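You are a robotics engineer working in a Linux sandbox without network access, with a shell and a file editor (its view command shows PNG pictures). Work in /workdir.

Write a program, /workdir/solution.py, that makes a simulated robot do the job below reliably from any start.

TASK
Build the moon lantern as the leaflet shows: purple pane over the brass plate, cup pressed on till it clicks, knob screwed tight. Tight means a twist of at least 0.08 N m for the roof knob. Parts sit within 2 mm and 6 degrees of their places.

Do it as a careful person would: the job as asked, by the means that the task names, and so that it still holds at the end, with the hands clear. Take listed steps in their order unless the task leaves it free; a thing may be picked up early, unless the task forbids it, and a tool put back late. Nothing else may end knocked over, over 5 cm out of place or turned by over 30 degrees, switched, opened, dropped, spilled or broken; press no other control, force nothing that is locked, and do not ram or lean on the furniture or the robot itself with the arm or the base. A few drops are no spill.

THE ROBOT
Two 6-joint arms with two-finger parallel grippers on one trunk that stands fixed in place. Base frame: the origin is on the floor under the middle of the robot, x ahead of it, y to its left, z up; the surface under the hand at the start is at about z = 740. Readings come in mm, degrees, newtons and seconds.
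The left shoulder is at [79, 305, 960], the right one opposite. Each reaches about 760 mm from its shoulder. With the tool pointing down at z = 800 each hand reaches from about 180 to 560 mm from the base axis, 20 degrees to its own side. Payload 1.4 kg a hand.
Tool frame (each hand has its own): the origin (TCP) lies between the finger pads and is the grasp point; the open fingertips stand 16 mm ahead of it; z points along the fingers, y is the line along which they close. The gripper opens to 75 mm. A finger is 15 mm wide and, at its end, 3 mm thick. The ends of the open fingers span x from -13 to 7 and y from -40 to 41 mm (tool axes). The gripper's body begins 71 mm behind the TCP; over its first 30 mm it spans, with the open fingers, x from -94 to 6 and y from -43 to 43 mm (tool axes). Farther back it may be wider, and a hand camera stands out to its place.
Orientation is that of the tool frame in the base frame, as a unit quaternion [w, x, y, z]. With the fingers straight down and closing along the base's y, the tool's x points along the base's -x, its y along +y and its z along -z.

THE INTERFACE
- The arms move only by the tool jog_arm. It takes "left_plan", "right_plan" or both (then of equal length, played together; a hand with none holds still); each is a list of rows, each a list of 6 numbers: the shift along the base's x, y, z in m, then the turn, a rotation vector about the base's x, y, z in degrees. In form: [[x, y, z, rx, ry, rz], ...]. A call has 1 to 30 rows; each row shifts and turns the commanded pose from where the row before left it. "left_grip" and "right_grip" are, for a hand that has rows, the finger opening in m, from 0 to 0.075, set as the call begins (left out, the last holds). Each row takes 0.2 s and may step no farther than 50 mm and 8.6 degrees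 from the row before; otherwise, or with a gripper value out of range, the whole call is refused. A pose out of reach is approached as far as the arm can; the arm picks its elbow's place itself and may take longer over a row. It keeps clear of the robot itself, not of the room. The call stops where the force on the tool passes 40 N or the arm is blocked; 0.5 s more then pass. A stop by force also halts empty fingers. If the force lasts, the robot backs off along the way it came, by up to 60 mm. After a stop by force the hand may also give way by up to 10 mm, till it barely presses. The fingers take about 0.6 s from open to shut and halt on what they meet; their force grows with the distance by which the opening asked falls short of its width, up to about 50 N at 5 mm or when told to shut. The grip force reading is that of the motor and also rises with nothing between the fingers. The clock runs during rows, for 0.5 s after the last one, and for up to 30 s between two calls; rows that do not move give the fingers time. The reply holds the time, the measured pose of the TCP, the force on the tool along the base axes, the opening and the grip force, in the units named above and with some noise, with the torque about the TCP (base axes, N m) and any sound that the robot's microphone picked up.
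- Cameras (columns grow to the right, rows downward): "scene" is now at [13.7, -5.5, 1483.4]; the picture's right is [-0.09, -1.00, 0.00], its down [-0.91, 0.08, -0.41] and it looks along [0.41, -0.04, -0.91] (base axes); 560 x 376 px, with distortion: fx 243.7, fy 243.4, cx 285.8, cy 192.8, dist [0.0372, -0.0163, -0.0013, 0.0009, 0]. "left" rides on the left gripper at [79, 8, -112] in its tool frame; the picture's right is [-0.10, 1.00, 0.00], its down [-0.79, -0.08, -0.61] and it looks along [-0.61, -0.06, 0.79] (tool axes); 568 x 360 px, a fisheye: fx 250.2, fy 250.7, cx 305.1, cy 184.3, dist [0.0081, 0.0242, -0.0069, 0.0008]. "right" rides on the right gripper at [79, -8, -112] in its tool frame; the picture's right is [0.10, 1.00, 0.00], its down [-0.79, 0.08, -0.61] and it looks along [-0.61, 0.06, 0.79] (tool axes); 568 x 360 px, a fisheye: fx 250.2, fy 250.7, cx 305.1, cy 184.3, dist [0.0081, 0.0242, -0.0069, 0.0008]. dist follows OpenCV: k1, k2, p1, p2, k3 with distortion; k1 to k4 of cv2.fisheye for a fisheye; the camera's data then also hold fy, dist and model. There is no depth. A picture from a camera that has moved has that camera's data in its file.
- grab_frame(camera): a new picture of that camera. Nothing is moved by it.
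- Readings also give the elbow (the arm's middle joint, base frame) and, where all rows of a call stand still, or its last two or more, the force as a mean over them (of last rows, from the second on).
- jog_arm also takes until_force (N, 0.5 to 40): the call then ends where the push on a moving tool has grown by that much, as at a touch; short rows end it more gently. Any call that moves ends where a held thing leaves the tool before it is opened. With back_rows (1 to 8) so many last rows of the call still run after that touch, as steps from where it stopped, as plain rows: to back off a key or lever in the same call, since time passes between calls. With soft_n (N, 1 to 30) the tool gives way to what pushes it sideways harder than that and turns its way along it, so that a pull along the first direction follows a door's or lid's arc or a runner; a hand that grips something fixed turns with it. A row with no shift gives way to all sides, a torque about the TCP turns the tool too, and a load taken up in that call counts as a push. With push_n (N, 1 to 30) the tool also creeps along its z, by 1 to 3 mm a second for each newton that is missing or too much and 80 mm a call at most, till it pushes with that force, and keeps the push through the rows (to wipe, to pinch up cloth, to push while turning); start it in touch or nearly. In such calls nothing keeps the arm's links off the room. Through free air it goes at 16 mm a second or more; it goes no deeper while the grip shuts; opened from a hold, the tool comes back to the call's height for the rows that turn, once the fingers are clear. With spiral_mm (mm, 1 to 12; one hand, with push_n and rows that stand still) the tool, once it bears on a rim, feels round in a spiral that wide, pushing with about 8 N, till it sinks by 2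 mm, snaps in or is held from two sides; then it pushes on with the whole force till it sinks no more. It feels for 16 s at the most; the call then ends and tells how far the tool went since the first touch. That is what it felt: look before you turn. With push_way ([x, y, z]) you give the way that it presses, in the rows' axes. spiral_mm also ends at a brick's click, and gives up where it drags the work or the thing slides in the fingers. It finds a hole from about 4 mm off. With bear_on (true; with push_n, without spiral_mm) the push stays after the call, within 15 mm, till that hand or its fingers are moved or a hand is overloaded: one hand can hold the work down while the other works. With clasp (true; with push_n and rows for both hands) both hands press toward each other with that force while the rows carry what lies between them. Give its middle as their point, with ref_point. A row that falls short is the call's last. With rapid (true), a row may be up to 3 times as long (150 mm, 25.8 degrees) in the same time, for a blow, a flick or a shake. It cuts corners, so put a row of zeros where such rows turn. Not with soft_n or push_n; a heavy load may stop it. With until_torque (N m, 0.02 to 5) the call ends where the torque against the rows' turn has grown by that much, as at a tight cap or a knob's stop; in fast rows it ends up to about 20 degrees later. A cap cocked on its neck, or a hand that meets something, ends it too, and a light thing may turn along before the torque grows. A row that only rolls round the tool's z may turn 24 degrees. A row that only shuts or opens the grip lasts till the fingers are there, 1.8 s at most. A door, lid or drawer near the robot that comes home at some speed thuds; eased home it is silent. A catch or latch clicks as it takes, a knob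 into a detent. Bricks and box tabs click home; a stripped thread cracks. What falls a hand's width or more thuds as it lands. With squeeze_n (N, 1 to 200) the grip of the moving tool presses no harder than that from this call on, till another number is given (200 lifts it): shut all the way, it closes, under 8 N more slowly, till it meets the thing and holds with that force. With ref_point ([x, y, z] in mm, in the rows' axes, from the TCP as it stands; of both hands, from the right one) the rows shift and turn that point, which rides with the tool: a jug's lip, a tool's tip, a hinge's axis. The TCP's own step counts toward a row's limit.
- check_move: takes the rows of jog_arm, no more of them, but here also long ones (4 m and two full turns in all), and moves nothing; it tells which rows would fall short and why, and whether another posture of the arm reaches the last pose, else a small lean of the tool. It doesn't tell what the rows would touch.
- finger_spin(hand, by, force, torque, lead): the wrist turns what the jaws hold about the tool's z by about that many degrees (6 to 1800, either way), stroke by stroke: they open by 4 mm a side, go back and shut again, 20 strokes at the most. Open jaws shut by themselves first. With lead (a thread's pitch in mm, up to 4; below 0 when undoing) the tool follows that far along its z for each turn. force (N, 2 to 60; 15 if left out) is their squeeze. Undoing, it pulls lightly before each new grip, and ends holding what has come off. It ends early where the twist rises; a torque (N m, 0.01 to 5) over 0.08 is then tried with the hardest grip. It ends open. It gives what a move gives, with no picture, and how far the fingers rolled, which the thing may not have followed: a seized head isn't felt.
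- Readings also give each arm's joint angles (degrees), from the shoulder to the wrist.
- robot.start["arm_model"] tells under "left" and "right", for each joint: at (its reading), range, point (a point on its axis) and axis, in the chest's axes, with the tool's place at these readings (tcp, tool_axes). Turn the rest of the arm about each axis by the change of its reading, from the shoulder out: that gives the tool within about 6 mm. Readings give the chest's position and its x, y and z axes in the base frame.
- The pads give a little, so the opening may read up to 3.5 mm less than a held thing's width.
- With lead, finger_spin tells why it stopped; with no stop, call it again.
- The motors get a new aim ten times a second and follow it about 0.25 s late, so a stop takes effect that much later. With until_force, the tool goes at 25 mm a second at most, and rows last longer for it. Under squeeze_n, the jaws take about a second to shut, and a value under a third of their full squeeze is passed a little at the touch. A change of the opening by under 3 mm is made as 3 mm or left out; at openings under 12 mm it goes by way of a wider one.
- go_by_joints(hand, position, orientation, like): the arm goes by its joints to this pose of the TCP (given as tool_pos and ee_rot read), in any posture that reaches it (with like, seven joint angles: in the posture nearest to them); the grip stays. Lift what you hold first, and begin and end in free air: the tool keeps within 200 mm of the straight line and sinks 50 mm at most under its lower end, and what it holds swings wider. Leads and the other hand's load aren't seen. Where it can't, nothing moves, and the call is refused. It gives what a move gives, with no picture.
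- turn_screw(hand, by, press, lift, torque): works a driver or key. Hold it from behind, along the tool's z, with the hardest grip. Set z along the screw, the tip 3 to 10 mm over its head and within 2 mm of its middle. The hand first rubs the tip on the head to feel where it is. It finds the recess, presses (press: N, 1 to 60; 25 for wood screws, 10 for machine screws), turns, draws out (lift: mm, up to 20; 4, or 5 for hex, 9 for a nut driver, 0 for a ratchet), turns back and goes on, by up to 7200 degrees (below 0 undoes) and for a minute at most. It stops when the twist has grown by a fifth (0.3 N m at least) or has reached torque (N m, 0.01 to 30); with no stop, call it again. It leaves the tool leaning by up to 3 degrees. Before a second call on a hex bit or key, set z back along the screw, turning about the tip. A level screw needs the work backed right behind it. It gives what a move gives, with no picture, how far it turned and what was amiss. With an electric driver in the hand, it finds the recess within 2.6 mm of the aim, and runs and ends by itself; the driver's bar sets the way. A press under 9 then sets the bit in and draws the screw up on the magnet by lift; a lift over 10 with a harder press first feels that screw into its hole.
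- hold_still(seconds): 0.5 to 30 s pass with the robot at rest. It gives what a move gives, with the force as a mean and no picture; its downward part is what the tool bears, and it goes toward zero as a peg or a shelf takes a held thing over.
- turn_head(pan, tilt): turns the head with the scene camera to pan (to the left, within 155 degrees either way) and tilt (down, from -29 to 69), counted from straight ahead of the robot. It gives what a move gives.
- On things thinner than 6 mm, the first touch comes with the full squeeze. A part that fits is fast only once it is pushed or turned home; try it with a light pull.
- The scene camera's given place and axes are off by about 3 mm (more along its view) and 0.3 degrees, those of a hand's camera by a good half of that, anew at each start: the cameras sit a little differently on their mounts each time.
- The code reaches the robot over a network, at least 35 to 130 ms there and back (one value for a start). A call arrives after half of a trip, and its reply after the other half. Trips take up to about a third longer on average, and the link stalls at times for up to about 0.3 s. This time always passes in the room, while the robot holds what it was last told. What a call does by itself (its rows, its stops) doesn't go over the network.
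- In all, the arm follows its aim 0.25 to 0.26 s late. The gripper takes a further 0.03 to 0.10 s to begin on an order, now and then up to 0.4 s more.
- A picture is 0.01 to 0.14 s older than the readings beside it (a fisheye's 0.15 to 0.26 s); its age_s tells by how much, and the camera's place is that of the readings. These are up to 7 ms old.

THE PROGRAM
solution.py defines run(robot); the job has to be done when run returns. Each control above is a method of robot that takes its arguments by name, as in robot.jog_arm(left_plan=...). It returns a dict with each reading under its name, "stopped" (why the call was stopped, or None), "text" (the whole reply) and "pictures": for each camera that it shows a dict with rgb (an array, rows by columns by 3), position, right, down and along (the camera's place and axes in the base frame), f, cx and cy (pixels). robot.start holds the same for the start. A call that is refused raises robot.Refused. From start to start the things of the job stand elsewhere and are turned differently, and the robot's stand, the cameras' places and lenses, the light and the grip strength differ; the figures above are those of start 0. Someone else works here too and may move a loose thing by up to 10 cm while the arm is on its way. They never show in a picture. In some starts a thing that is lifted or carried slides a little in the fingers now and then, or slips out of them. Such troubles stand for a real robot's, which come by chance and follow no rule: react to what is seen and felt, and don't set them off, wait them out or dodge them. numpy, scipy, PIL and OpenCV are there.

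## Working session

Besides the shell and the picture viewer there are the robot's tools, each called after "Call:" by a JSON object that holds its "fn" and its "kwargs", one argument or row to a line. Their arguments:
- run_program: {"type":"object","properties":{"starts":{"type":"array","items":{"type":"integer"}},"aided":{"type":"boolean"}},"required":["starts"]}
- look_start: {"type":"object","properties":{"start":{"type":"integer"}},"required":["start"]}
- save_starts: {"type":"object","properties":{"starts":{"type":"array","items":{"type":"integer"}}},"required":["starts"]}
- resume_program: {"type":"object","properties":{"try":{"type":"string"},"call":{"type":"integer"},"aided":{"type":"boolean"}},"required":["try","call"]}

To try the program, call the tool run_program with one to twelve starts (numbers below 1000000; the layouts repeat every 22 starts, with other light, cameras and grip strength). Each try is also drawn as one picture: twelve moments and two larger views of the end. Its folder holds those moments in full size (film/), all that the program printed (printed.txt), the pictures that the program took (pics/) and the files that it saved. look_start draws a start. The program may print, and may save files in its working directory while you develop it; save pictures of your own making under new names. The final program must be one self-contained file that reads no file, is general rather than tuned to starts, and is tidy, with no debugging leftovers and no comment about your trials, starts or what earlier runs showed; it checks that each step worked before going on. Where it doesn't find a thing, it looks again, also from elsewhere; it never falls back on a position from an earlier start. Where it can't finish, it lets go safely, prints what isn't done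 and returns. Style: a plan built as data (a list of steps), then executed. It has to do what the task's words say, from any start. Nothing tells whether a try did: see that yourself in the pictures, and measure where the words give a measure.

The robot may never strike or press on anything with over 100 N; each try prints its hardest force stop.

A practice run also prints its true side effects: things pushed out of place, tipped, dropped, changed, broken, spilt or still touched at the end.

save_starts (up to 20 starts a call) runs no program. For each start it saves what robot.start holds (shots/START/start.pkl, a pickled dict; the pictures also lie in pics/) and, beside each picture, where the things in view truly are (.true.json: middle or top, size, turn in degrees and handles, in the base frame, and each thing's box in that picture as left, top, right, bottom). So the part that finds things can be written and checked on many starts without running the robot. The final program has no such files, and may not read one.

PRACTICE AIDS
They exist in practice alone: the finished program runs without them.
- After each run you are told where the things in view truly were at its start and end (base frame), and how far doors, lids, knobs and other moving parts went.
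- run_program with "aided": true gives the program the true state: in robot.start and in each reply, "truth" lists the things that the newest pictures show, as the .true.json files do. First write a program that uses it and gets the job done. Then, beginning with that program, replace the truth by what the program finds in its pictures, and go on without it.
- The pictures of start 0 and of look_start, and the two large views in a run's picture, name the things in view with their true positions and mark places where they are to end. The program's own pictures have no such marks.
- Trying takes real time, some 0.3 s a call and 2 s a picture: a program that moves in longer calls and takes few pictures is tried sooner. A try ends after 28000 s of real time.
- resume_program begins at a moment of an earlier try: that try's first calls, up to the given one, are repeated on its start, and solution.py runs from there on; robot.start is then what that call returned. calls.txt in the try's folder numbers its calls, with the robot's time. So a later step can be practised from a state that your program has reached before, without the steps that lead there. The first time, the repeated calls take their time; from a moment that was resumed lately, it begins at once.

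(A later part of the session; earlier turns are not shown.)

```bash
cd /workdir && cat src/a_geom.py src/b_kin.py src/c_parts.py
```

```text
import os
from collections import namedtuple
from itertools import islice

os.environ.setdefault("OPENBLAS_NUM_THREADS", "1")

import cv2
import numpy as np
from scipy.optimize import linear_sum_assignment
from scipy.spatial import ConvexHull
from scipy.spatial.transform import Rotation

inv = np.linalg.inv
norm = np.linalg.norm
UP = np.array([0.0, 0.0, 1.0])
TABLE = 740.0
HANDS = ("left", "right")

# Ranges of hue, saturation and brightness, once the picture is balanced so that the table has TABLE_COLOUR.
TABLE_COLOUR = np.float32([0.55, 0.69, 0.56])
COLOURS = {
    "table": ((106, 150), (0.11, 0.40), (0.20, 9)),
    "walnut": ((-15, 42), (0.08, 0.56), (0.10, 0.56)),
    "beech": ((32, 66), (0.16, 0.48), (0.32, 9)),
    "copper": ((8, 33), (0.46, 9), (0.15, 9)),
    "brass": ((32, 68), (0.44, 9), (0.12, 9)),
    "white": ((-999, 106), (-1, 0.23), (0.45, 9)),
    "paper": ((-999, 999), (-1, 0.13), (0.50, 9)),
    "black": ((-999, 999), (-1, 0.34), (-1, 0.31)),
    "purple": ((-115, -55), (0.22, 9), (0.12, 9)),
    "orange": ((14, 38), (0.45, 9), (0.25, 9)),
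    "teal": ((158, 195), (0.38, 9), (0.15, 9)),
    "yellow": ((40, 66), (0.44, 9), (0.20, 9)),
}


# ---------------------------------------------------------------- poses (4 x 4, mm)

def unit(v):
    return v / (norm(v, axis=-1, keepdims=True) + 1e-12)


def rot(w):
    angle = float(np.sqrt(w[0] * w[0] + w[1] * w[1] + w[2] * w[2]))
    if angle < 1e-12:
        return np.eye(3)
    k = cross_matrix(w) / angle
    return np.eye(3) + np.sin(angle) * k + (1 - np.cos(angle)) * k @ k


def rotvec(r):
    return Rotation.from_matrix(r).as_rotvec()


def pose(r=None, p=None):
    m = np.eye(4)
    if r is not None:
        m[:3, :3] = r
    if p is not None:
        m[:3, 3] = p
    return m


def shift(x=0.0, y=0.0, z=0.0):
    return pose(p=(x, y, z))


def turn(x=0.0, y=0.0, z=0.0):
    return pose(rot(np.radians([x, y, z])))


def twist(v):
    return pose(rot(v[3:]), v[:3])


def untwist(m):
    return np.r_[m[:3, 3], rotvec(m[:3, :3])]


def cross_matrix(v):
    return np.array([[0, -v[2], v[1]], [v[2], 0, -v[0]], [-v[1], v[0], 0]])


def adjoint(m):
    """Carries a twist from the frame m into the frame that m is given in."""
    a = np.zeros((6, 6))
    a[:3, :3] = a[3:, 3:] = m[:3, :3]
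    a[:3, 3:] = cross_matrix(m[:3, 3]) @ m[:3, :3]
    return a


def apply(m, points):
    return np.asarray(points, float) @ m[:3, :3].T + m[:3, 3]


def yaw_of(m):
    return np.degrees(np.arctan2(m[1, 0], m[0, 0]))


def tilt_of(m):
    return np.degrees(np.arccos(np.clip(m[2, 2], -1, 1)))


def wrap(angle, period=360.0):
    return (angle + period / 2) % period - period / 2


def spread(x, y, z, rx, ry, rz):
    """Standard deviations of a pose, given in mm and degrees."""
    return np.r_[x, y, z, np.radians([rx, ry, rz])]


# ---------------------------------------------------------------- shapes

def rect(a, b, z, x=0.0, y=0.0):
    return np.array([[x + i * a / 2, y + j * b / 2, z] for i, j in ((1, 1), (-1, 1), (-1, -1), (1, -1))])


def circle(diameter, z, x=0.0, y=0.0, count=16):
    t = np.arange(count) * 2 * np.pi / count
    return np.c_[x + diameter / 2 * np.cos(t), y + diameter / 2 * np.sin(t), np.full(count, float(z))]


class Shape:
    """A rigid thing as convex solids, which hide what is behind them, and edges, which are looked for."""

    def __init__(self):
        self.solids, self.edges, self.corners = [], [], []

    def solid(self, *rings, colour=None):
        points = np.vstack(rings)
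        planes = np.unique(ConvexHull(points).equations.round(5), axis=0)
        middle = (points.min(0) + points.max(0)) / 2
        self.solids.append((planes, middle, norm(points - middle, axis=1).max(), colour))
        self.corners.append(points)
        return self

    def outline(self, *rings, hole=False):
        """Edges of the surface through a rising stack of rings; a single ring is a mark on a top face."""
        count = len(rings[0])
        nxt = np.roll(np.arange(count), -1)
        sides = [unit(np.cross(b[nxt] - a, b - a[nxt])) * (-1 if hole else 1) for a, b in zip(rings, rings[1:])]
        top = np.tile(UP, (count, 1))
        faces = [-top] + sides + [top] if sides else [top, top]
        for k, ring in enumerate(rings):
            for i in range(count):
                n1, n2 = faces[k][i], faces[k + 1][i]
                self.edges.append((ring[i], ring[nxt[i]], n1, n2, not sides or n1 @ n2 < 0.85))
        for k, side in enumerate(sides):
            for i in range(count):
                self.edges.append((rings[k][i], rings[k + 1][i], side[i - 1], side[i], side[i - 1] @ side[i] < 0.85))
        return self

    def body(self, *rings, colour=None):
        return self.solid(*rings, colour=colour).outline(*rings)

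    def done(self, step=2.5):
        rows = []
        for k, (a, b, _, _, _) in enumerate(self.edges):
            count = max(1, int(round(norm(b - a) / step)))
            keep = range(1, count - 1) if count > 6 else range(count)
            rows += [(k, (i + 0.5) / count) for i in keep]
        self.edge = np.array([r[0] for r in rows], int)
        self.part = np.array([r[1] for r in rows])
        a, b, self.n1, self.n2, self.sharp = (np.array([e[i] for e in self.edges])[self.edge] for i in range(5))
        self.points, self.along = a + self.part[:, None] * (b - a), unit(b - a)
        self.box = np.array([np.vstack(self.corners).min(0), np.vstack(self.corners).max(0)])
        self.middle, self.radius = self.box.mean(0), norm(self.box[1] - self.box[0]) / 2
        self.colours = np.array([list(COLOURS).index(s[3]) if s[3] else -1 for s in self.solids] + [-1])
        return self

    def hit(self, eye, ends, grow=0.0):
        """For lines from eye to ends: the share of the way at which each first meets the shape, and the solid met."""
        way = ends - eye
        length = norm(way, axis=1)
        first, which = np.full(len(ends), np.inf), np.full(len(ends), -1)
        for k, (planes, middle, radius, _) in enumerate(self.solids):
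            to = middle - eye
            near = np.flatnonzero(to @ to - (way @ to / length) ** 2 < (radius + 2 * abs(grow)) ** 2)
            if not len(near):
                continue
            rate = way[near] @ planes[:, :3].T
            rate[np.abs(rate) < 1e-9] = 1e-9
            t = (grow - planes[:, :3] @ eye - planes[:, 3]) / rate
            enter, leave = np.where(rate < 0, t, 0).max(1), np.where(rate > 0, t, np.inf).min(1)
            met = (enter < leave) & (enter < first[near])
            first[near[met]], which[near[met]] = enter[met], k
        return first, which

    def distance(self, points):
        """A lower bound of each point's distance from the shape; below zero inside."""
        return np.min([(points @ s[0][:, :3].T + s[0][:, 3]).max(1) for s in self.solids], axis=0)

    def skin(self, step):
        """Points about a step apart all over the surface."""
        grid = np.stack(np.meshgrid(*[np.linspace(a, b, int((b - a) / step) + 2) for a, b in self.box.T]), -1)
        points = [self.points[::max(1, int(step / 4))]]
        for planes, *_ in self.solids:
            near = grid.reshape(-1, 3)
            near = near[np.abs((near @ planes[:, :3].T + planes[:, 3]).max(1)) < step / 2]
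            for _ in range(3):
                depth = near @ planes[:, :3].T + planes[:, 3]
                near = near - planes[depth.argmax(1), :3] * depth.max(1)[:, None]
            points.append(near)
        points = np.vstack(self.corners + points)
        return points[np.unique(np.floor(points / (0.8 * step)), axis=0, return_index=True)[1]]


# ---------------------------------------------------------------- arm kinematics

SHOULDER_OFFSET, UPPER_ARM, FOREARM, WRIST = 20.0, 264.0, np.array([-60.0, 0.0, 245.0]), 74.0
TCP_FROM_WRIST = np.array([44.0, 0.0, 166.3])


def about(axis, angle):
    """Rotations about one base axis, for an array of angles."""
    i, j = (axis + 1) % 3, (axis + 2) % 3
    r = np.zeros(np.shape(angle) + (3, 3))
    r[..., axis, axis] = 1
    r[..., i, i] = r[..., j, j] = np.cos(angle)
    r[..., j, i] = np.sin(angle)
    r[..., i, j] = -r[..., j, i]
    return r


class Chain:
    """One arm. Joints, in radians: azimuth, three pitches, side tilt and roll. Works on arrays of postures."""

    def __init__(self, start, hand):
        model, used = start["arm_model"][hand], [0, 1, 3, 4, 5, 6]
        self.used, self.side = used, 1 if hand == "left" else -1
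        self.sign = np.array([-self.side, 1, 1, 1, -self.side, -self.side])
        self.zero = np.radians([0, 0, 0, 0, 90, 0])
        self.low, self.high = np.sort([self.joints(column) for column in np.array(model["range"]).T], axis=0)
        self.origin = np.array(start["chest position"]) + [*model["point"][0][:2], model["point"][1][2]]

    def joints(self, angles):
        return self.sign * (np.radians(np.asarray(angles, float)[self.used]) - self.zero)

    def links(self, q):
        """The joints' points (6), their axes (6) and the tool's pose."""
        q = np.asarray(q)
        swing = about(2, q[..., 0])
        upper, fore, wrist = (swing @ about(1, q[..., 1:k].sum(-1)) for k in (2, 3, 4))
        tilted = wrist @ about(0, q[..., 4])
        points = [self.origin + 0 * swing[..., 0]]
        for step in (SHOULDER_OFFSET * swing[..., 0], UPPER_ARM * upper[..., 2], fore @ FOREARM, WRIST * wrist[..., 2]):
            points.append(points[-1] + step)
        tool = np.zeros(q.shape[:-1] + (4, 4))
        tool[..., :3, :3] = tilted @ about(2, q[..., 5])
        tool[..., :3, 3] = points[-1] + tool[..., :3, :3] @ TCP_FROM_WRIST
        tool[..., 3, 3] = 1
        axes = [swing[..., 2]] + [swing[..., 1]] * 3 + [wrist[..., 0], tilted[..., 2]]
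        return np.stack(points + points[-1:], -2), np.stack(axes, -2), tool

    def tool(self, q):
        return self.links(q)[2]

    def jacobian(self, q):
        points, axes, tool = self.links(q)
        return np.vstack([np.cross(axes, tool[:3, 3] - points).T, axes.T])

    def solve(self, tool):
        """Postures for tool poses, and how many degrees each keeps from the limits (below zero: out of reach)."""
        r = tool[..., :3, :3]
        wrist = tool[..., :3, 3] - r @ TCP_FROM_WRIST - self.origin
        azimuth = np.arctan2(wrist[..., 1], wrist[..., 0])
        r = about(2, -azimuth) @ r
        pitch = np.arctan2(r[..., 0, 2], r[..., 2, 2]) % (2 * np.pi)
        out = np.hypot(wrist[..., 0], wrist[..., 1]) - SHOULDER_OFFSET - WRIST * np.sin(pitch)
        up = wrist[..., 2] - WRIST * np.cos(pitch)
        fore, span = norm(FOREARM), np.hypot(out, up)
        cos = (span ** 2 - UPPER_ARM ** 2 - fore ** 2) / (2 * UPPER_ARM * fore)
        bend = np.arccos(np.clip(cos, -1, 1))
        shoulder = np.arctan2(out, up) - np.arctan2(fore * np.sin(bend), UPPER_ARM + fore * np.cos(bend))
        elbow = bend - np.arctan2(FOREARM[0], FOREARM[2])
        q = np.stack([azimuth, shoulder, elbow, pitch - shoulder - elbow,
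                      -np.arcsin(np.clip(r[..., 1, 2], -1, 1)), np.arctan2(r[..., 1, 0], r[..., 1, 1])], -1)
        return q, np.where(cos > 1, -10 - 100 * (cos - 1), self.room(q))

    def room(self, q):
        straight = np.degrees(q[..., 2] + np.arctan2(FOREARM[0], FOREARM[2]))
        return np.minimum(np.degrees(np.minimum(q - self.low, self.high - q).min(-1)), (straight - 15) / 2)


# ---------------------------------------------------------------- the kit

QUARTERS = [turn(z=90 * k) for k in range(4)]
PANES = ("purple", "orange", "teal", "yellow")
FIXTURES = ("leaflet", "pane rack", "post rack")
DECK, CHIMNEY = 22.0, 56.0  # the heights of the base's top and of the roof's
THREAD, PITCH = 6.0, 1.0


def block(a, b, low, high, x=0.0, y=0.0):
    return rect(a, b, low, x, y), rect(a, b, high, x, y)


def turned(*profile):
    return [circle(diameter, z, count=32 if profile[0][0] > 15 else 12) for diameter, z in profile]


def base_shape():
    shape = Shape().body(*block(132, 132, 0, DECK), colour="walnut")
    for quarter in QUARTERS:
        shape.outline(apply(quarter, rect(14.4, 14.4, DECK, 45, 45)))
    return shape.body(*turned((6, DECK), (6, 28)), colour="brass")


def post_shape():
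    corner = [(10, 10), (2.5, 10), (2.5, 5), (-2.5, 5), (-2.5, 10), (-10, 10)]
    ring = np.array(corner + [(-10, -10)] + [(y, x) for x, y in corner[:0:-1]], float)
    shape = Shape().solid(*block(20, 20, 0, 100), colour="black")
    shape.outline(*[np.c_[ring, np.full(len(ring), z)] for z in (0, 100)])
    shape.body(*block(13, 13, -12, 0), colour="black")
    return shape.body(*turned((7, 100), (7, 108), (4, 110)), colour="brass")


def crown_shape():
    shape = Shape().outline(*block(120, 120, 0, 12)).outline(*block(60, 60, 0, 12), hole=True)
    for quarter in QUARTERS:
        shape.solid(*[apply(quarter, ring) for ring in block(120, 30, 0, 12, 0, 45)], colour="walnut")
        shape.outline(apply(quarter, circle(7.8, 12, 45, 45)))
    return shape


def roof_shape():
    shape = Shape().body(*block(112, 112, 10, 12.6), rect(32, 32, 35.6), colour="copper")
    shape.body(*block(27.7, 27.7, 35.6, 56), colour="copper").body(*block(59, 59, 0, 10), colour="copper")
    return shape.body(*turned((6, 56), (6, 66.6)), colour="brass")


def knob_shape():
    shape = Shape().body(*turned((22.3, 0), (22.3, 3), (28, 6.3), (28, 20), (20, 25), (4, 30.4)), colour="brass")
    return shape.solid(*turned((4, 30), (1, 35)), colour="brass")


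SHAPES = {
    "base": base_shape().done(4),
    "post": post_shape().done(),
    "crown": crown_shape().done(4),
    "roof": roof_shape().done(3),
    "knob": knob_shape().done(),
    "cup": Shape().body(*turned((44, 0), (44, 20)), colour="brass").done(),
    "candle": Shape().body(*turned((36.5, 0), (36.5, 41)), colour="white")
                     .solid(*turned((4, 41), (9, 51), (1, 62))).done(),
    "post rack": Shape().body(*block(250, 56, 0, 20), colour="beech").done(5),
    "pane rack": Shape().body(*block(104, 216, 0, 23.5), colour="beech").done(5),
    "leaflet": Shape().body(rect(2, 420, 0, -67), rect(2, 420, 272, 67), colour="paper").done(12),
    **{pane: Shape().body(*block(79, 4, 0, 98), colour=pane).done() for pane in PANES},
}
LANTERN = Shape().body(*block(132, 132, 0, 150), rect(30, 30, 190)).done(50)

RACK_OF_POSTS = [shift(60 * i - 90, 0, 20) @ QUARTERS[i % 2] for i in range(4)]
RACK_OF_PANES = [shift(0, 56 * i - 84, 8) for i in range(4)]
POSTS = ("post 1", "post 2", "post 3", "post 4")
PLATE = np.array([[x, -62.5, DECK] for x in range(-24, 25, 4)])

# How a thing may rest on the table: its pose there, the turns to try, and the height at which to lay out a picture.
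RESTS = {
    "leaflet": [(np.eye(4), range(-40, 41, 10), 0)],
    "pane rack": [(np.eye(4), range(0, 180, 10), 23)],
    "post rack": [(np.eye(4), range(0, 180, 10), 20)],
    "roof": [(np.eye(4), range(0, 90, 10), 12)],
    "base": [(np.eye(4), range(0, 90, 10), DECK)],
    "crown": [(np.eye(4), range(0, 90, 10), 12)],
    "cup": [(np.eye(4), [0], 12)],
    "candle": [(np.eye(4), [0], 22)],
    "knob": [(shift(z=14) @ turn(y=90), range(0, 360, 30), 14), (np.eye(4), [0], 14)],
}
SYMMETRY = {"pane rack": 180, "post rack": 180, "roof": 90, "base": 90, "crown": 90}
PLAY = {  # how far a thing may be from its place in another one
    "post": spread(0.4, 0.4, 0.1, 0.2, 0.2, 1.5), "pane": spread(0.4, 0.3, 0.3, 0.3, 0.2, 0.4),
    "racked pane": spread(1.5, 1, 0.1, 2.5, 0.1, 0.7), "cup": spread(0.3, 0.3, 0.3, 0.3, 0.3, 0),
    "candle": spread(0.6, 0.6, 0.5, 0.3, 0.3, 0), "crown": spread(0.7, 0.7, 0.3, 0.2, 0.2, 0.7),
    "roof": spread(0.5, 0.5, 0.5, 0.2, 0.2, 0.7), "knob": spread(0.3, 0.3, 1, 0.5, 0.5, 0),
}


def spun(place, step):
    return np.array([place @ turn(z=angle) for angle in range(0, 360, step)])


# What each part sits in, and its places there. The base's plate is on its -y side.
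SEATS = {
    "cup": ("base", spun(shift(z=DECK), 15)),
    "candle": ("cup", spun(shift(z=9), 15)),
    **{post: ("base", spun(np.eye(4), 90) @ shift(-45, -45, DECK)) for post in POSTS},
    **{pane: ("base", quarter @ spun(shift(0, -45, DECK), 180)) for pane, quarter in zip(PANES, QUARTERS)},
    "crown": ("base", spun(shift(z=DECK + 100), 90)),
    "roof": ("crown", spun(shift(z=3.7), 90)),
    "knob": ("roof", spun(shift(z=CHIMNEY + THREAD), 15)),
}


class Fit:
    """How a part goes into its place: from what height, how far off its tips may be, and the pushes that bring it home."""

    def __init__(self, entry, within, forces, tips=((0, 0, 0),), inset=0.0, tilt=0.0):
        self.entry, self.within, self.forces, self.tips = entry, np.array(within), forces, np.array(tips, float)
        self.inset, self.tilt = inset, tilt
        self.targets = self.tips[:, :2] - inset * np.sign(self.tips[:, :2])

    def towards(self, point):
        """The same, tilted so that the tip nearer to the point goes in first."""
        return Fit(self.entry, self.within, self.forces, self.tips, self.inset, np.copysign(self.tilt, point[0]))


FITS = {
    "cup": Fit(6, (1.5, 1.5), (6, 12, 18, 24, 30)),
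    "candle": Fit(11, (1.0, 1.0), (3,)),
    "post": Fit(12, (0.9, 0.9), (4, 8), [(0, 0, -12)]),
    "pane": Fit(100, (1.3, 0.4), (3,), [(-39.5, 0, 0), (39.5, 0, 0)], 1.3, 8.0),
    "crown": Fit(10, (1.0, 1.0), (4, 8), [(-45, -45, 0), (45, 45, 0)]),
    "roof": Fit(8.3, (0.8, 0.8), (4, 8), [(-30, -30, 0), (30, 30, 0)]),
    "knob": Fit(4.6, (1.0, 1.0), ()),
}


def kind(name):
    return "post" if name in POSTS else "pane" if name in PANES else name


def shape_of(name):
    return SHAPES["post" if name in POSTS else name]


# ---------------------------------------------------------------- the robot's own shapes

def finger_shape(side):
    sections = ((-63, -58, 25), (-50, -50, 25.5), (-7, -21, 8.5), (16, -4, 3))
    rings = [rect(6 - back, thick, z, (6 + back) / 2, side * thick / 2) for z, back, thick in sections]
    return Shape().body(*rings[:2]).body(*rings[1:3]).body(*rings[2:]).done(6)


def palm_shape():
    shape = Shape()
    for x in (-69, -19):
        shape.body(*block(50, 86, -101, -64, x), rect(50, 86, -63, x))
    shape.body(*[circle(76, z, -44, 0, 8) for z in (-200, -150, -101)])
    return shape.body(*block(76, 16, -128, -108, 28)).done(12)


FINGERS = [(side, finger_shape(side)) for side in (1, -1)]
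PALM = palm_shape()
CAMERA = Shape().body(*block(32, 32, -28, 4)).done(10)
LINK = Shape().body(*block(90, 90, -45, 300)).done(60)
STAND = Shape().body(*block(400, 820, 860, 922, -34)).done(200)
```

```bash
cd /workdir && cat src/d_picture.py src/f_arm.py src/h_eyes.py
```

```text
# ---------------------------------------------------------------- pictures

TURNS = 8


class Picture:
    """One picture with its lens, and maps of where it shows each colour and edges of each direction."""

    def __init__(self, camera, data):
        self.camera, self.rgb = camera, np.asarray(data["rgb"])
        self.focal = np.array([data["f"], data.get("fy", data["f"])])
        self.centre = np.array([data["cx"], data["cy"]])
        self.lens, self.fisheye = np.asarray(data["dist"], float), data["model"] == "fisheye"
        left, _, right = np.linalg.svd(np.array([data["right"], data["down"], data["along"]]).T)
        self.told = pose(left @ right, data["position"])
        self.size = np.array(self.rgb.shape[1::-1])
        self.light = ((np.arange(256) / 255) ** 2.2).astype(np.float32)[self.rgb]
        self.maps = {}

    def project(self, points):
        k = self.lens
        if self.fisheye:
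            radius = np.hypot(points[..., 0], points[..., 1]) + 1e-9
            angle = np.arctan2(radius, points[..., 2])
            a2 = angle * angle
            scale = angle * (1 + a2 * (k[0] + a2 * (k[1] + a2 * (k[2] + a2 * k[3])))) / radius
            return points[..., :2] * scale[..., None] * self.focal + self.centre
        x, y = (np.clip(points[..., i] / np.maximum(points[..., 2], 1), -2, 2) for i in (0, 1))
        r2 = x * x + y * y
        scale = 1 + r2 * (k[0] + r2 * (k[1] + r2 * k[4]))
        return np.stack([x * scale + 2 * k[2] * x * y + k[3] * (r2 + 2 * x * x),
                         y * scale + k[2] * (r2 + 2 * y * y) + 2 * k[3] * x * y], -1) * self.focal + self.centre

    def shows(self, points):
        pixels = self.project(points)
        ahead = unit(points)[..., 2] > 0.45
        return ahead & (pixels > 4).all(-1) & (pixels < self.size - 5).all(-1)

    def sample(self, image, pixels):
        pixels = pixels.astype(np.float32)
        return cv2.remap(image, pixels[..., 0], pixels[..., 1], cv2.INTER_LINEAR)

    def table_colour(self, eye, known=None):
        """The commonest tint where the table must be, or the known one if too little of it is in view."""
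        x, y = np.meshgrid(np.arange(340, 700, 6.0), np.arange(-450, 550, 6.0))
        points = apply(inv(eye), np.stack([x, y, 0 * x + TABLE], -1))
        shown = self.shows(points)
        values = self.sample(self.rgb, self.project(points))[shown].astype(np.float32) / 255
        values = values[(values[:, 1] > 0.25) & (values[:, 1] > 1.03 * values[:, [0, 2]].max(1))]
        if known is not None and len(values) < 1500 or not len(values):
            return TABLE_COLOUR if known is None else known
        return np.median(values, 0)

    def classify(self, table):
        hsv = cv2.cvtColor(self.rgb * (TABLE_COLOUR / table / 255).astype(np.float32), cv2.COLOR_RGB2HSV)
        channels = ((hsv[..., 0] + 130) % 360 - 130, hsv[..., 1].copy(), hsv[..., 2].copy())
        self.colour = np.zeros((len(COLOURS) + 1,) + self.rgb.shape[:2], np.float32)
        for image, ranges in zip(self.colour, COLOURS.values()):
            depth = [np.minimum(c - low, high - c) / soft for c, (low, high), soft in zip(channels, ranges, (7, 0.1, 0.1))]
            np.clip(np.minimum(np.minimum(depth[0], depth[1]), depth[2]) + 0.5, 0, 1, out=image)

    def stack(self, blur):
        """The colour maps followed by the edge maps, blurred and flattened."""
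        if not self.maps:
            smooth = cv2.GaussianBlur(self.rgb.astype(np.float32), (0, 0), 0.7)
            gx, gy = (cv2.Sobel(smooth, -1, *order, scale=1 / 8) for order in ((1, 0), (0, 1)))
            total = np.ones((1, 3), np.float32)
            xx, yy, xy = (cv2.transform(a * b, total) for a, b in ((gx, gx), (gy, gy), (gx, gy)))
            same, differ = (xx - yy) / (xx + yy + 60), 2 * xy / (xx + yy + 60)
            angles = np.arange(TURNS, dtype=np.float32) * np.float32(2 * np.pi / TURNS)
            self.maps[0] = [*self.colour] + [same * np.cos(a) + differ * np.sin(a) for a in angles]
        if blur not in self.maps:
            self.maps[blur] = np.array([cv2.GaussianBlur(m, (0, 0), blur) for m in self.maps[0]]).ravel()
        return self.maps[blur]

    def flat_index(self, channel, pixels):
        column = np.clip(np.rint(pixels[..., 0]).astype(int), 0, self.size[0] - 1)
        row = np.clip(np.rint(pixels[..., 1]).astype(int), 0, self.size[1] - 1)
        return (channel * self.size[1] + row) * self.size[0] + column

    def edges_near(self, pixels, normals, reach):
        """Along each normal: the offset of the likeliest edge, and its contrast (zero where there is none)."""
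        offsets = np.arange(-reach - 1.5, reach + 1.51, 0.5)
        line = pixels[:, None] + offsets[None, :, None] * normals[:, None]
        aside = normals[:, None, ::-1] * [0.8, -0.8]
        profile = sum(self.sample(self.light, line + k * aside) for k in (-1, 0, 1)) / 3
        slope = norm(profile[:, 2:] - profile[:, :-2], axis=2) / np.sqrt(profile.mean((1, 2)) + 0.01)[:, None]
        before, here, after, offsets = slope[:, :-2], slope[:, 1:-1], slope[:, 2:], offsets[2:-2]
        merit = (here >= before) * (here >= after) * here / (here + 0.12) * np.exp(-0.5 * (offsets / reach) ** 2)
        best, rows = merit.argmax(1), np.arange(len(pixels))
        a, b, c = before[rows, best], here[rows, best], after[rows, best]
        offset = offsets[best] + 0.25 * np.clip((a - c) / np.minimum(a - 2 * b + c, -1e-9), -1, 1)
        return offset, b * (merit[rows, best] > 0)


def hidden(eye, points, bodies):
    """Which of the points lie behind one of the bodies, each given as pose, shape and margin."""
    behind = np.zeros(len(points), bool)
    way = unit(points - eye)
    for place, shape, margin in bodies:
        to = apply(place, shape.middle) - eye
        near = np.flatnonzero(~behind & (to @ to - np.maximum(way @ to, 0) ** 2 < (shape.radius + margin) ** 2))
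        if len(near):
            back = inv(place)
            behind[near] = shape.hit(apply(back, eye), apply(back, points[near]), margin)[0] < 1
    return behind


class Outline:
    """The points on a thing's edges that a camera should see, with the colour due on either side of each."""

    def __init__(self, picture, shape, seen_from, bodies):
        eye = inv(seen_from)[:3, 3]
        view = eye - shape.points
        one, other = (shape.n1 * view).sum(1), (shape.n2 * view).sum(1)
        keep = np.flatnonzero(np.where(shape.sharp, (one > 0) | (other > 0), one * other < 0))
        keep = keep[shape.hit(eye, shape.points[keep], -0.15)[0] > 1]
        self.whole = len(keep)
        keep = keep[picture.shows(apply(seen_from, shape.points[keep]))]
        keep = keep[~hidden(np.zeros(3), apply(seen_from, shape.points[keep]), bodies)]
        points, along, view = shape.points[keep], shape.along[keep], view[keep]
        across = unit(np.cross(view, along)) * (norm(view, axis=1) / picture.focal[0])[:, None]
        pixels = picture.project(apply(seen_from, points))
        ahead = picture.project(apply(seen_from, points + along)) - pixels
        normals = unit(ahead)[:, ::-1] * [1, -1]
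        normals *= np.sign(((picture.project(apply(seen_from, points + across)) - pixels) * normals).sum(1))[:, None]
        solid = shape.hit(eye, np.vstack([points + k * across for k in (0.4, -0.4, 1.6, -1.6)]))[1].reshape(4, -1)
        rim = (solid[:2] < 0).any(0)
        gaps = pixels[None] - pixels[:, None]
        crowded = ((np.abs((gaps * normals[:, None]).sum(2)) < 2.2) & (np.abs(normals @ normals.T) > 0.8)
                   & (np.abs((gaps * unit(ahead)[:, None]).sum(2)) < np.maximum(2.5, 2.5 * norm(ahead, axis=1))[:, None])
                   & (norm(np.cross(points[None] - points[:, None], along[:, None]), axis=2) > 1.5)).any(1)
        use = (rim | ~crowded) & (norm(ahead, axis=1) * norm(view, axis=1) > 0.15 * picture.focal[0])
        self.share = len(keep) / max(self.whole, 1)
        self.points, self.normals, self.rim = points[use], normals[use], rim[use]
        self.sides = shape.colours[solid[2:, use]]
        self.pixel_mm = norm(view[use], axis=1) / picture.focal[0]

    def pixels(self, picture, seen_from):
        """Where the points fall, and how that changes with a twist of the thing."""
        points = apply(seen_from, self.points)
        pixels = picture.project(points)
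        rate = np.stack([(picture.project(points + 0.01 * axis) - pixels) / 0.01 for axis in seen_from[:3, :3].T], -1)
        return pixels, np.concatenate([rate, np.cross(self.points[:, None], rate)], -1)

    def probes(self, pixels):
        """Places, maps and weights whose weighted sum is high where the thing is: its edges, and its colour inside only."""
        angle = np.arctan2(self.normals[:, 1], self.normals[:, 0])
        edge = len(COLOURS) + 1 + np.rint(angle / np.pi * TURNS).astype(int) % TURNS
        own = np.where(self.sides < 0, self.sides[::-1], self.sides)
        weight = np.where(self.sides < 0, -0.5, 0.5 + 0.3 * self.rim) * (own >= 0)
        return (np.stack([pixels, pixels + 1.6 * self.normals, pixels - 1.6 * self.normals], 1),
                np.c_[edge, own.T % (len(COLOURS) + 1)], np.c_[0.5 + 0.5 * self.rim, weight.T])


# ---------------------------------------------------------------- driving an arm

class Trouble(Exception):
    """Something did not go as planned."""


STILL = np.radians([0.06, 0.1, 0.2, 0.2, 0.2, 0.3])  # smaller moves are left out, as a joint would jump past them
STROKE = np.radians([0.8, 1.3, 1.3, 1.3, 1.1, 1.1])  # after a move this long, a joint trails by its usual lag
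STIFFNESS = np.array([90, 90, 90, 25, 10, 10]) * 1e3  # N mm per radian
SHOULDER = np.eye(6)[1]


class Arm:
    """Sends joint paths as rows, leading each joint by its friction, and keeps the readings."""

    def __init__(self, robot, hand):
        self.robot, self.hand, self.chain = robot, hand, Chain(robot.start, hand)
        self.belief, self.q, self.slack, self.friction = None, None, np.zeros(6), np.ones(6)
        self.read(robot.start)
        self.aim = self.q.copy()
        self.mount = inv(self.chain.tool(self.q)) @ Picture(hand, robot.start["pictures"][hand]).told

    def read(self, reply):
        q = self.chain.joints(reply[self.hand + "_joint angles"])
        rate = self.chain.jacobian(q)[:3]
        miss = reply[self.hand + "_tool_pos"] - self.chain.tool(q)[:3, 3]
        q = q + rate.T @ np.linalg.solve(rate @ rate.T + 200 ** 2 * np.eye(3), miss)
        if self.belief:
            self.slack = np.clip(self.slack + (q - self.q) / np.radians(0.25), -1, 1)
            self.belief.arm_moved(self.hand, q - self.q)
        self.q, self.width, self.reply = q, reply[self.hand + "_width"], reply

    def lag(self, q):
        """How far friction, which grows with the weight that a joint bears, keeps it behind its command."""
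        points, axes, tool = self.chain.links(q)
        shoulder, elbow, wrist = np.cross(axes[1], points[1:4] - [points[4], points[4], tool[:3, 3]])[:, 2]
        return self.friction * np.radians([0.38, max(shoulder / 260, 0.7), max(elbow / 240, 0.9),
                                           0.8 + max(wrist, 0) / 370, 0.8, 0.8])

    def send(self, aims, pace=1.0, rest=0, grip=None, **options):
        """Leads the command through the given postures. Gives the last reply."""
        path = [self.aim]
        for aim in aims:
            tools = self.chain.tool(np.linspace(path[-1], aim, 9))
            way = norm(np.diff(tools[:, :3, 3], axis=0), axis=1).max()
            angle = np.degrees(norm(np.diff(tools[:, :3, :3], axis=0), axis=(1, 2)).max() / np.sqrt(2))
            path += list(np.linspace(path[-1], aim, 1 + max(1, int(np.ceil(8 * max(way / 45, angle / 8) / pace))))[1:])
        path += [path[-1]] * rest
        tools = self.chain.tool(np.array(path))
        rows = [[*(b[:3, 3] - a[:3, 3]) / 1000, *np.degrees(rotvec(b[:3, :3] @ a[:3, :3].T))] for a, b in zip(tools, tools[1:])]
        if grip is not None:
            options[self.hand + "_grip"] = grip / 1000
        for first in range(0, len(rows), 30):
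            self.read(self.robot.jog_arm(**{self.hand + "_plan": rows[first:first + 30]}, **options))
            self.aim = path[min(first + 30, len(rows))]
            if self.reply["stopped"]:
                self.aim = self.q.copy()
                break
        return self.reply

    def follow(self, postures, free=True, **options):
        """Moves through true postures and then takes the lead off. In free air, it learns from what is left over."""
        belief, aims, stroke = self.belief, [], np.zeros(6)
        true, here, slack, lead = belief.posture(self.hand), self.q, self.slack, self.aim - self.q
        for goal in postures:
            moving = np.abs(goal - true) > STILL
            sign = np.where(moving, np.sign(goal - true), slack)
            stroke = stroke * (sign == slack) + moving * np.abs(goal - true)
            true, slack = np.where(moving, goal, true), sign
            wanted = np.where(moving, self.lag(here) * slack, lead)
            if np.abs(wanted - lead).max() > 0.01:
                aims.append(here + 0.2 * lead + 0.8 * wanted)
            here = np.where(moving, belief.reading_for(self.hand, goal, slack), here)
            lead = np.where(moving, self.lag(here) * slack, lead)
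            aims.append(here + lead)
        reply = self.send(aims + [aims[-1]] * 2 + [here], **options)
        if reply["stopped"] or np.abs(self.q - here).max() > 0.09 and free:
            self.aim = self.q.copy()
            raise Trouble(f"the {self.hand} arm was held up ({reply['stopped']})")
        if free:
            short = (here - self.q) * (stroke > STROKE / 2)
            self.friction = np.clip(self.friction + 0.06 * short * slack / self.lag(here), 0.6, 1.6)
            self.aim = self.aim - np.where(np.abs(short) > 0.4 * self.lag(here), 0.6, 0.3) * short
        return reply

    def sink(self, angle, rows=6):
        """Lowers the hand by the shoulder alone, so that no other joint jumps."""
        start = self.q + SHOULDER * max(self.aim[1] - self.q[1], 1.1 * self.lag(self.q)[1])
        return self.send([(self.aim + start) / 2, *np.linspace(start, start + SHOULDER * angle, rows)], rest=1)

    def press(self, force, point, rows=4):
        """Bears down on a point with about this force; with none, takes the load off."""
        wrench = np.r_[-force * UP, np.cross(point - self.chain.tool(self.q)[:3, 3], -force * UP)]
        lead = self.chain.jacobian(self.q).T @ wrench / STIFFNESS
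        aim = self.q + lead + np.clip(2 * lead, -self.lag(self.q), self.lag(self.q))
        return self.send(np.linspace(self.aim, aim, rows + 1)[1:], rest=1)

    def grip(self, width, **options):
        return self.send([], rest=1, grip=width, **options)


# ---------------------------------------------------------------- looking

class Eyes:
    """Takes pictures and keeps the belief true to them."""

    def __init__(self, robot, belief):
        self.robot, self.belief = robot, belief
        self.tables, self.table, self.plate = {}, None, np.zeros(4)
        for post, place in zip(POSTS, RACK_OF_POSTS):
            belief.join(post, "post rack", place, PLAY["post"])
        for pane, place in zip(PANES, RACK_OF_PANES):
            belief.join(pane, "pane rack", place, PLAY["racked pane"])

    def sight(self, camera):
        picture = Picture(camera, self.robot.grab_frame(camera=camera)["pictures"][camera])
        if camera == "scene":
            self.belief.head = picture.told
        self.tables[camera] = picture.table_colour(self.belief.camera(camera)[0], self.tables.get(camera))
        picture.classify(self.tables[camera])
        return Sight(self.belief, picture)

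    def look(self, camera, within=1e4, skip=()):
        """Fits all that lies near a camera to a new picture. Gives the sight, with each seen thing's match."""
        belief, sight = self.belief, self.sight(camera)
        eye = belief.camera(camera)[0][:3, 3]
        names = [n for n in belief.local if n not in ("leaflet", *skip) and norm(belief.pose(n)[:3, 3] - eye) < within]
        sight.matches = sight.fit(names)
        if sight.matches.get("base", 0) > 0.6:
            self.find_plate(sight)
        return sight

    def map_table(self, sight):
        """The table's top, as the distance of each cell of the grid from its rim."""
        bare = (sight.from_above(0, 0)[0] > 0.5).astype(np.uint8)
        _, labels, sizes, _ = cv2.connectedComponentsWithStats(cv2.morphologyEx(bare, cv2.MORPH_OPEN, np.ones((3, 3))))
        cells = np.argwhere(labels == 1 + sizes[1:, -1].argmax())[:, ::-1]
        top = cv2.fillConvexPoly(np.zeros_like(bare), cv2.convexHull(cells.astype(np.int32)), 1)
        self.table = CELL * cv2.distanceTransform(np.pad(top, 1), cv2.DIST_L2, 5)[1:-1, 1:-1]

    def discover(self, sight, name, region):
        """Finds a thing in a region of the table, and in which order a rack holds its panes. Tells whether it did."""
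        belief, new = self.belief, name not in self.belief.local
        if not sight.find(name, region & (self.table > 0)):
            return False
        if name == "base":
            self.plate *= 0
            self.find_plate(sight)
        if name == "pane rack" and new:
            face = np.array([[x, 0, z] for x in range(-32, 33, 8) for z in range(40, 95, 6)])
            tints = [[sight.tint(colour, apply(belief.pose(slot), face), [slot])[0] for slot in PANES] for colour in PANES]
            for pane, slot in zip(PANES, linear_sum_assignment(tints, maximize=True)[1]):
                belief.join(pane, name, RACK_OF_PANES[slot], PLAY["racked pane"])
        if name == "post rack" and new and belief.pose(name)[1, 0] > 0:
            belief.put(name, belief.pose(name) @ turn(z=180), spread(4, 4, 0, 0, 0, 2))
        if belief.children(name):
            sight.fit(belief.family(name))
        return True

    def find_plate(self, sight):
        """Keeps the base's frame turned to the side on which the pictures so far have shown most brass."""
        base = self.belief.pose("base")
        self.plate += [sight.tint("brass", apply(base @ quarter, PLATE), ["base"])[0] for quarter in QUARTERS]
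        side = int(self.plate.argmax())
        if side:
            self.belief.relabel("base", QUARTERS[side])
            self.plate = np.roll(self.plate, -side)
```

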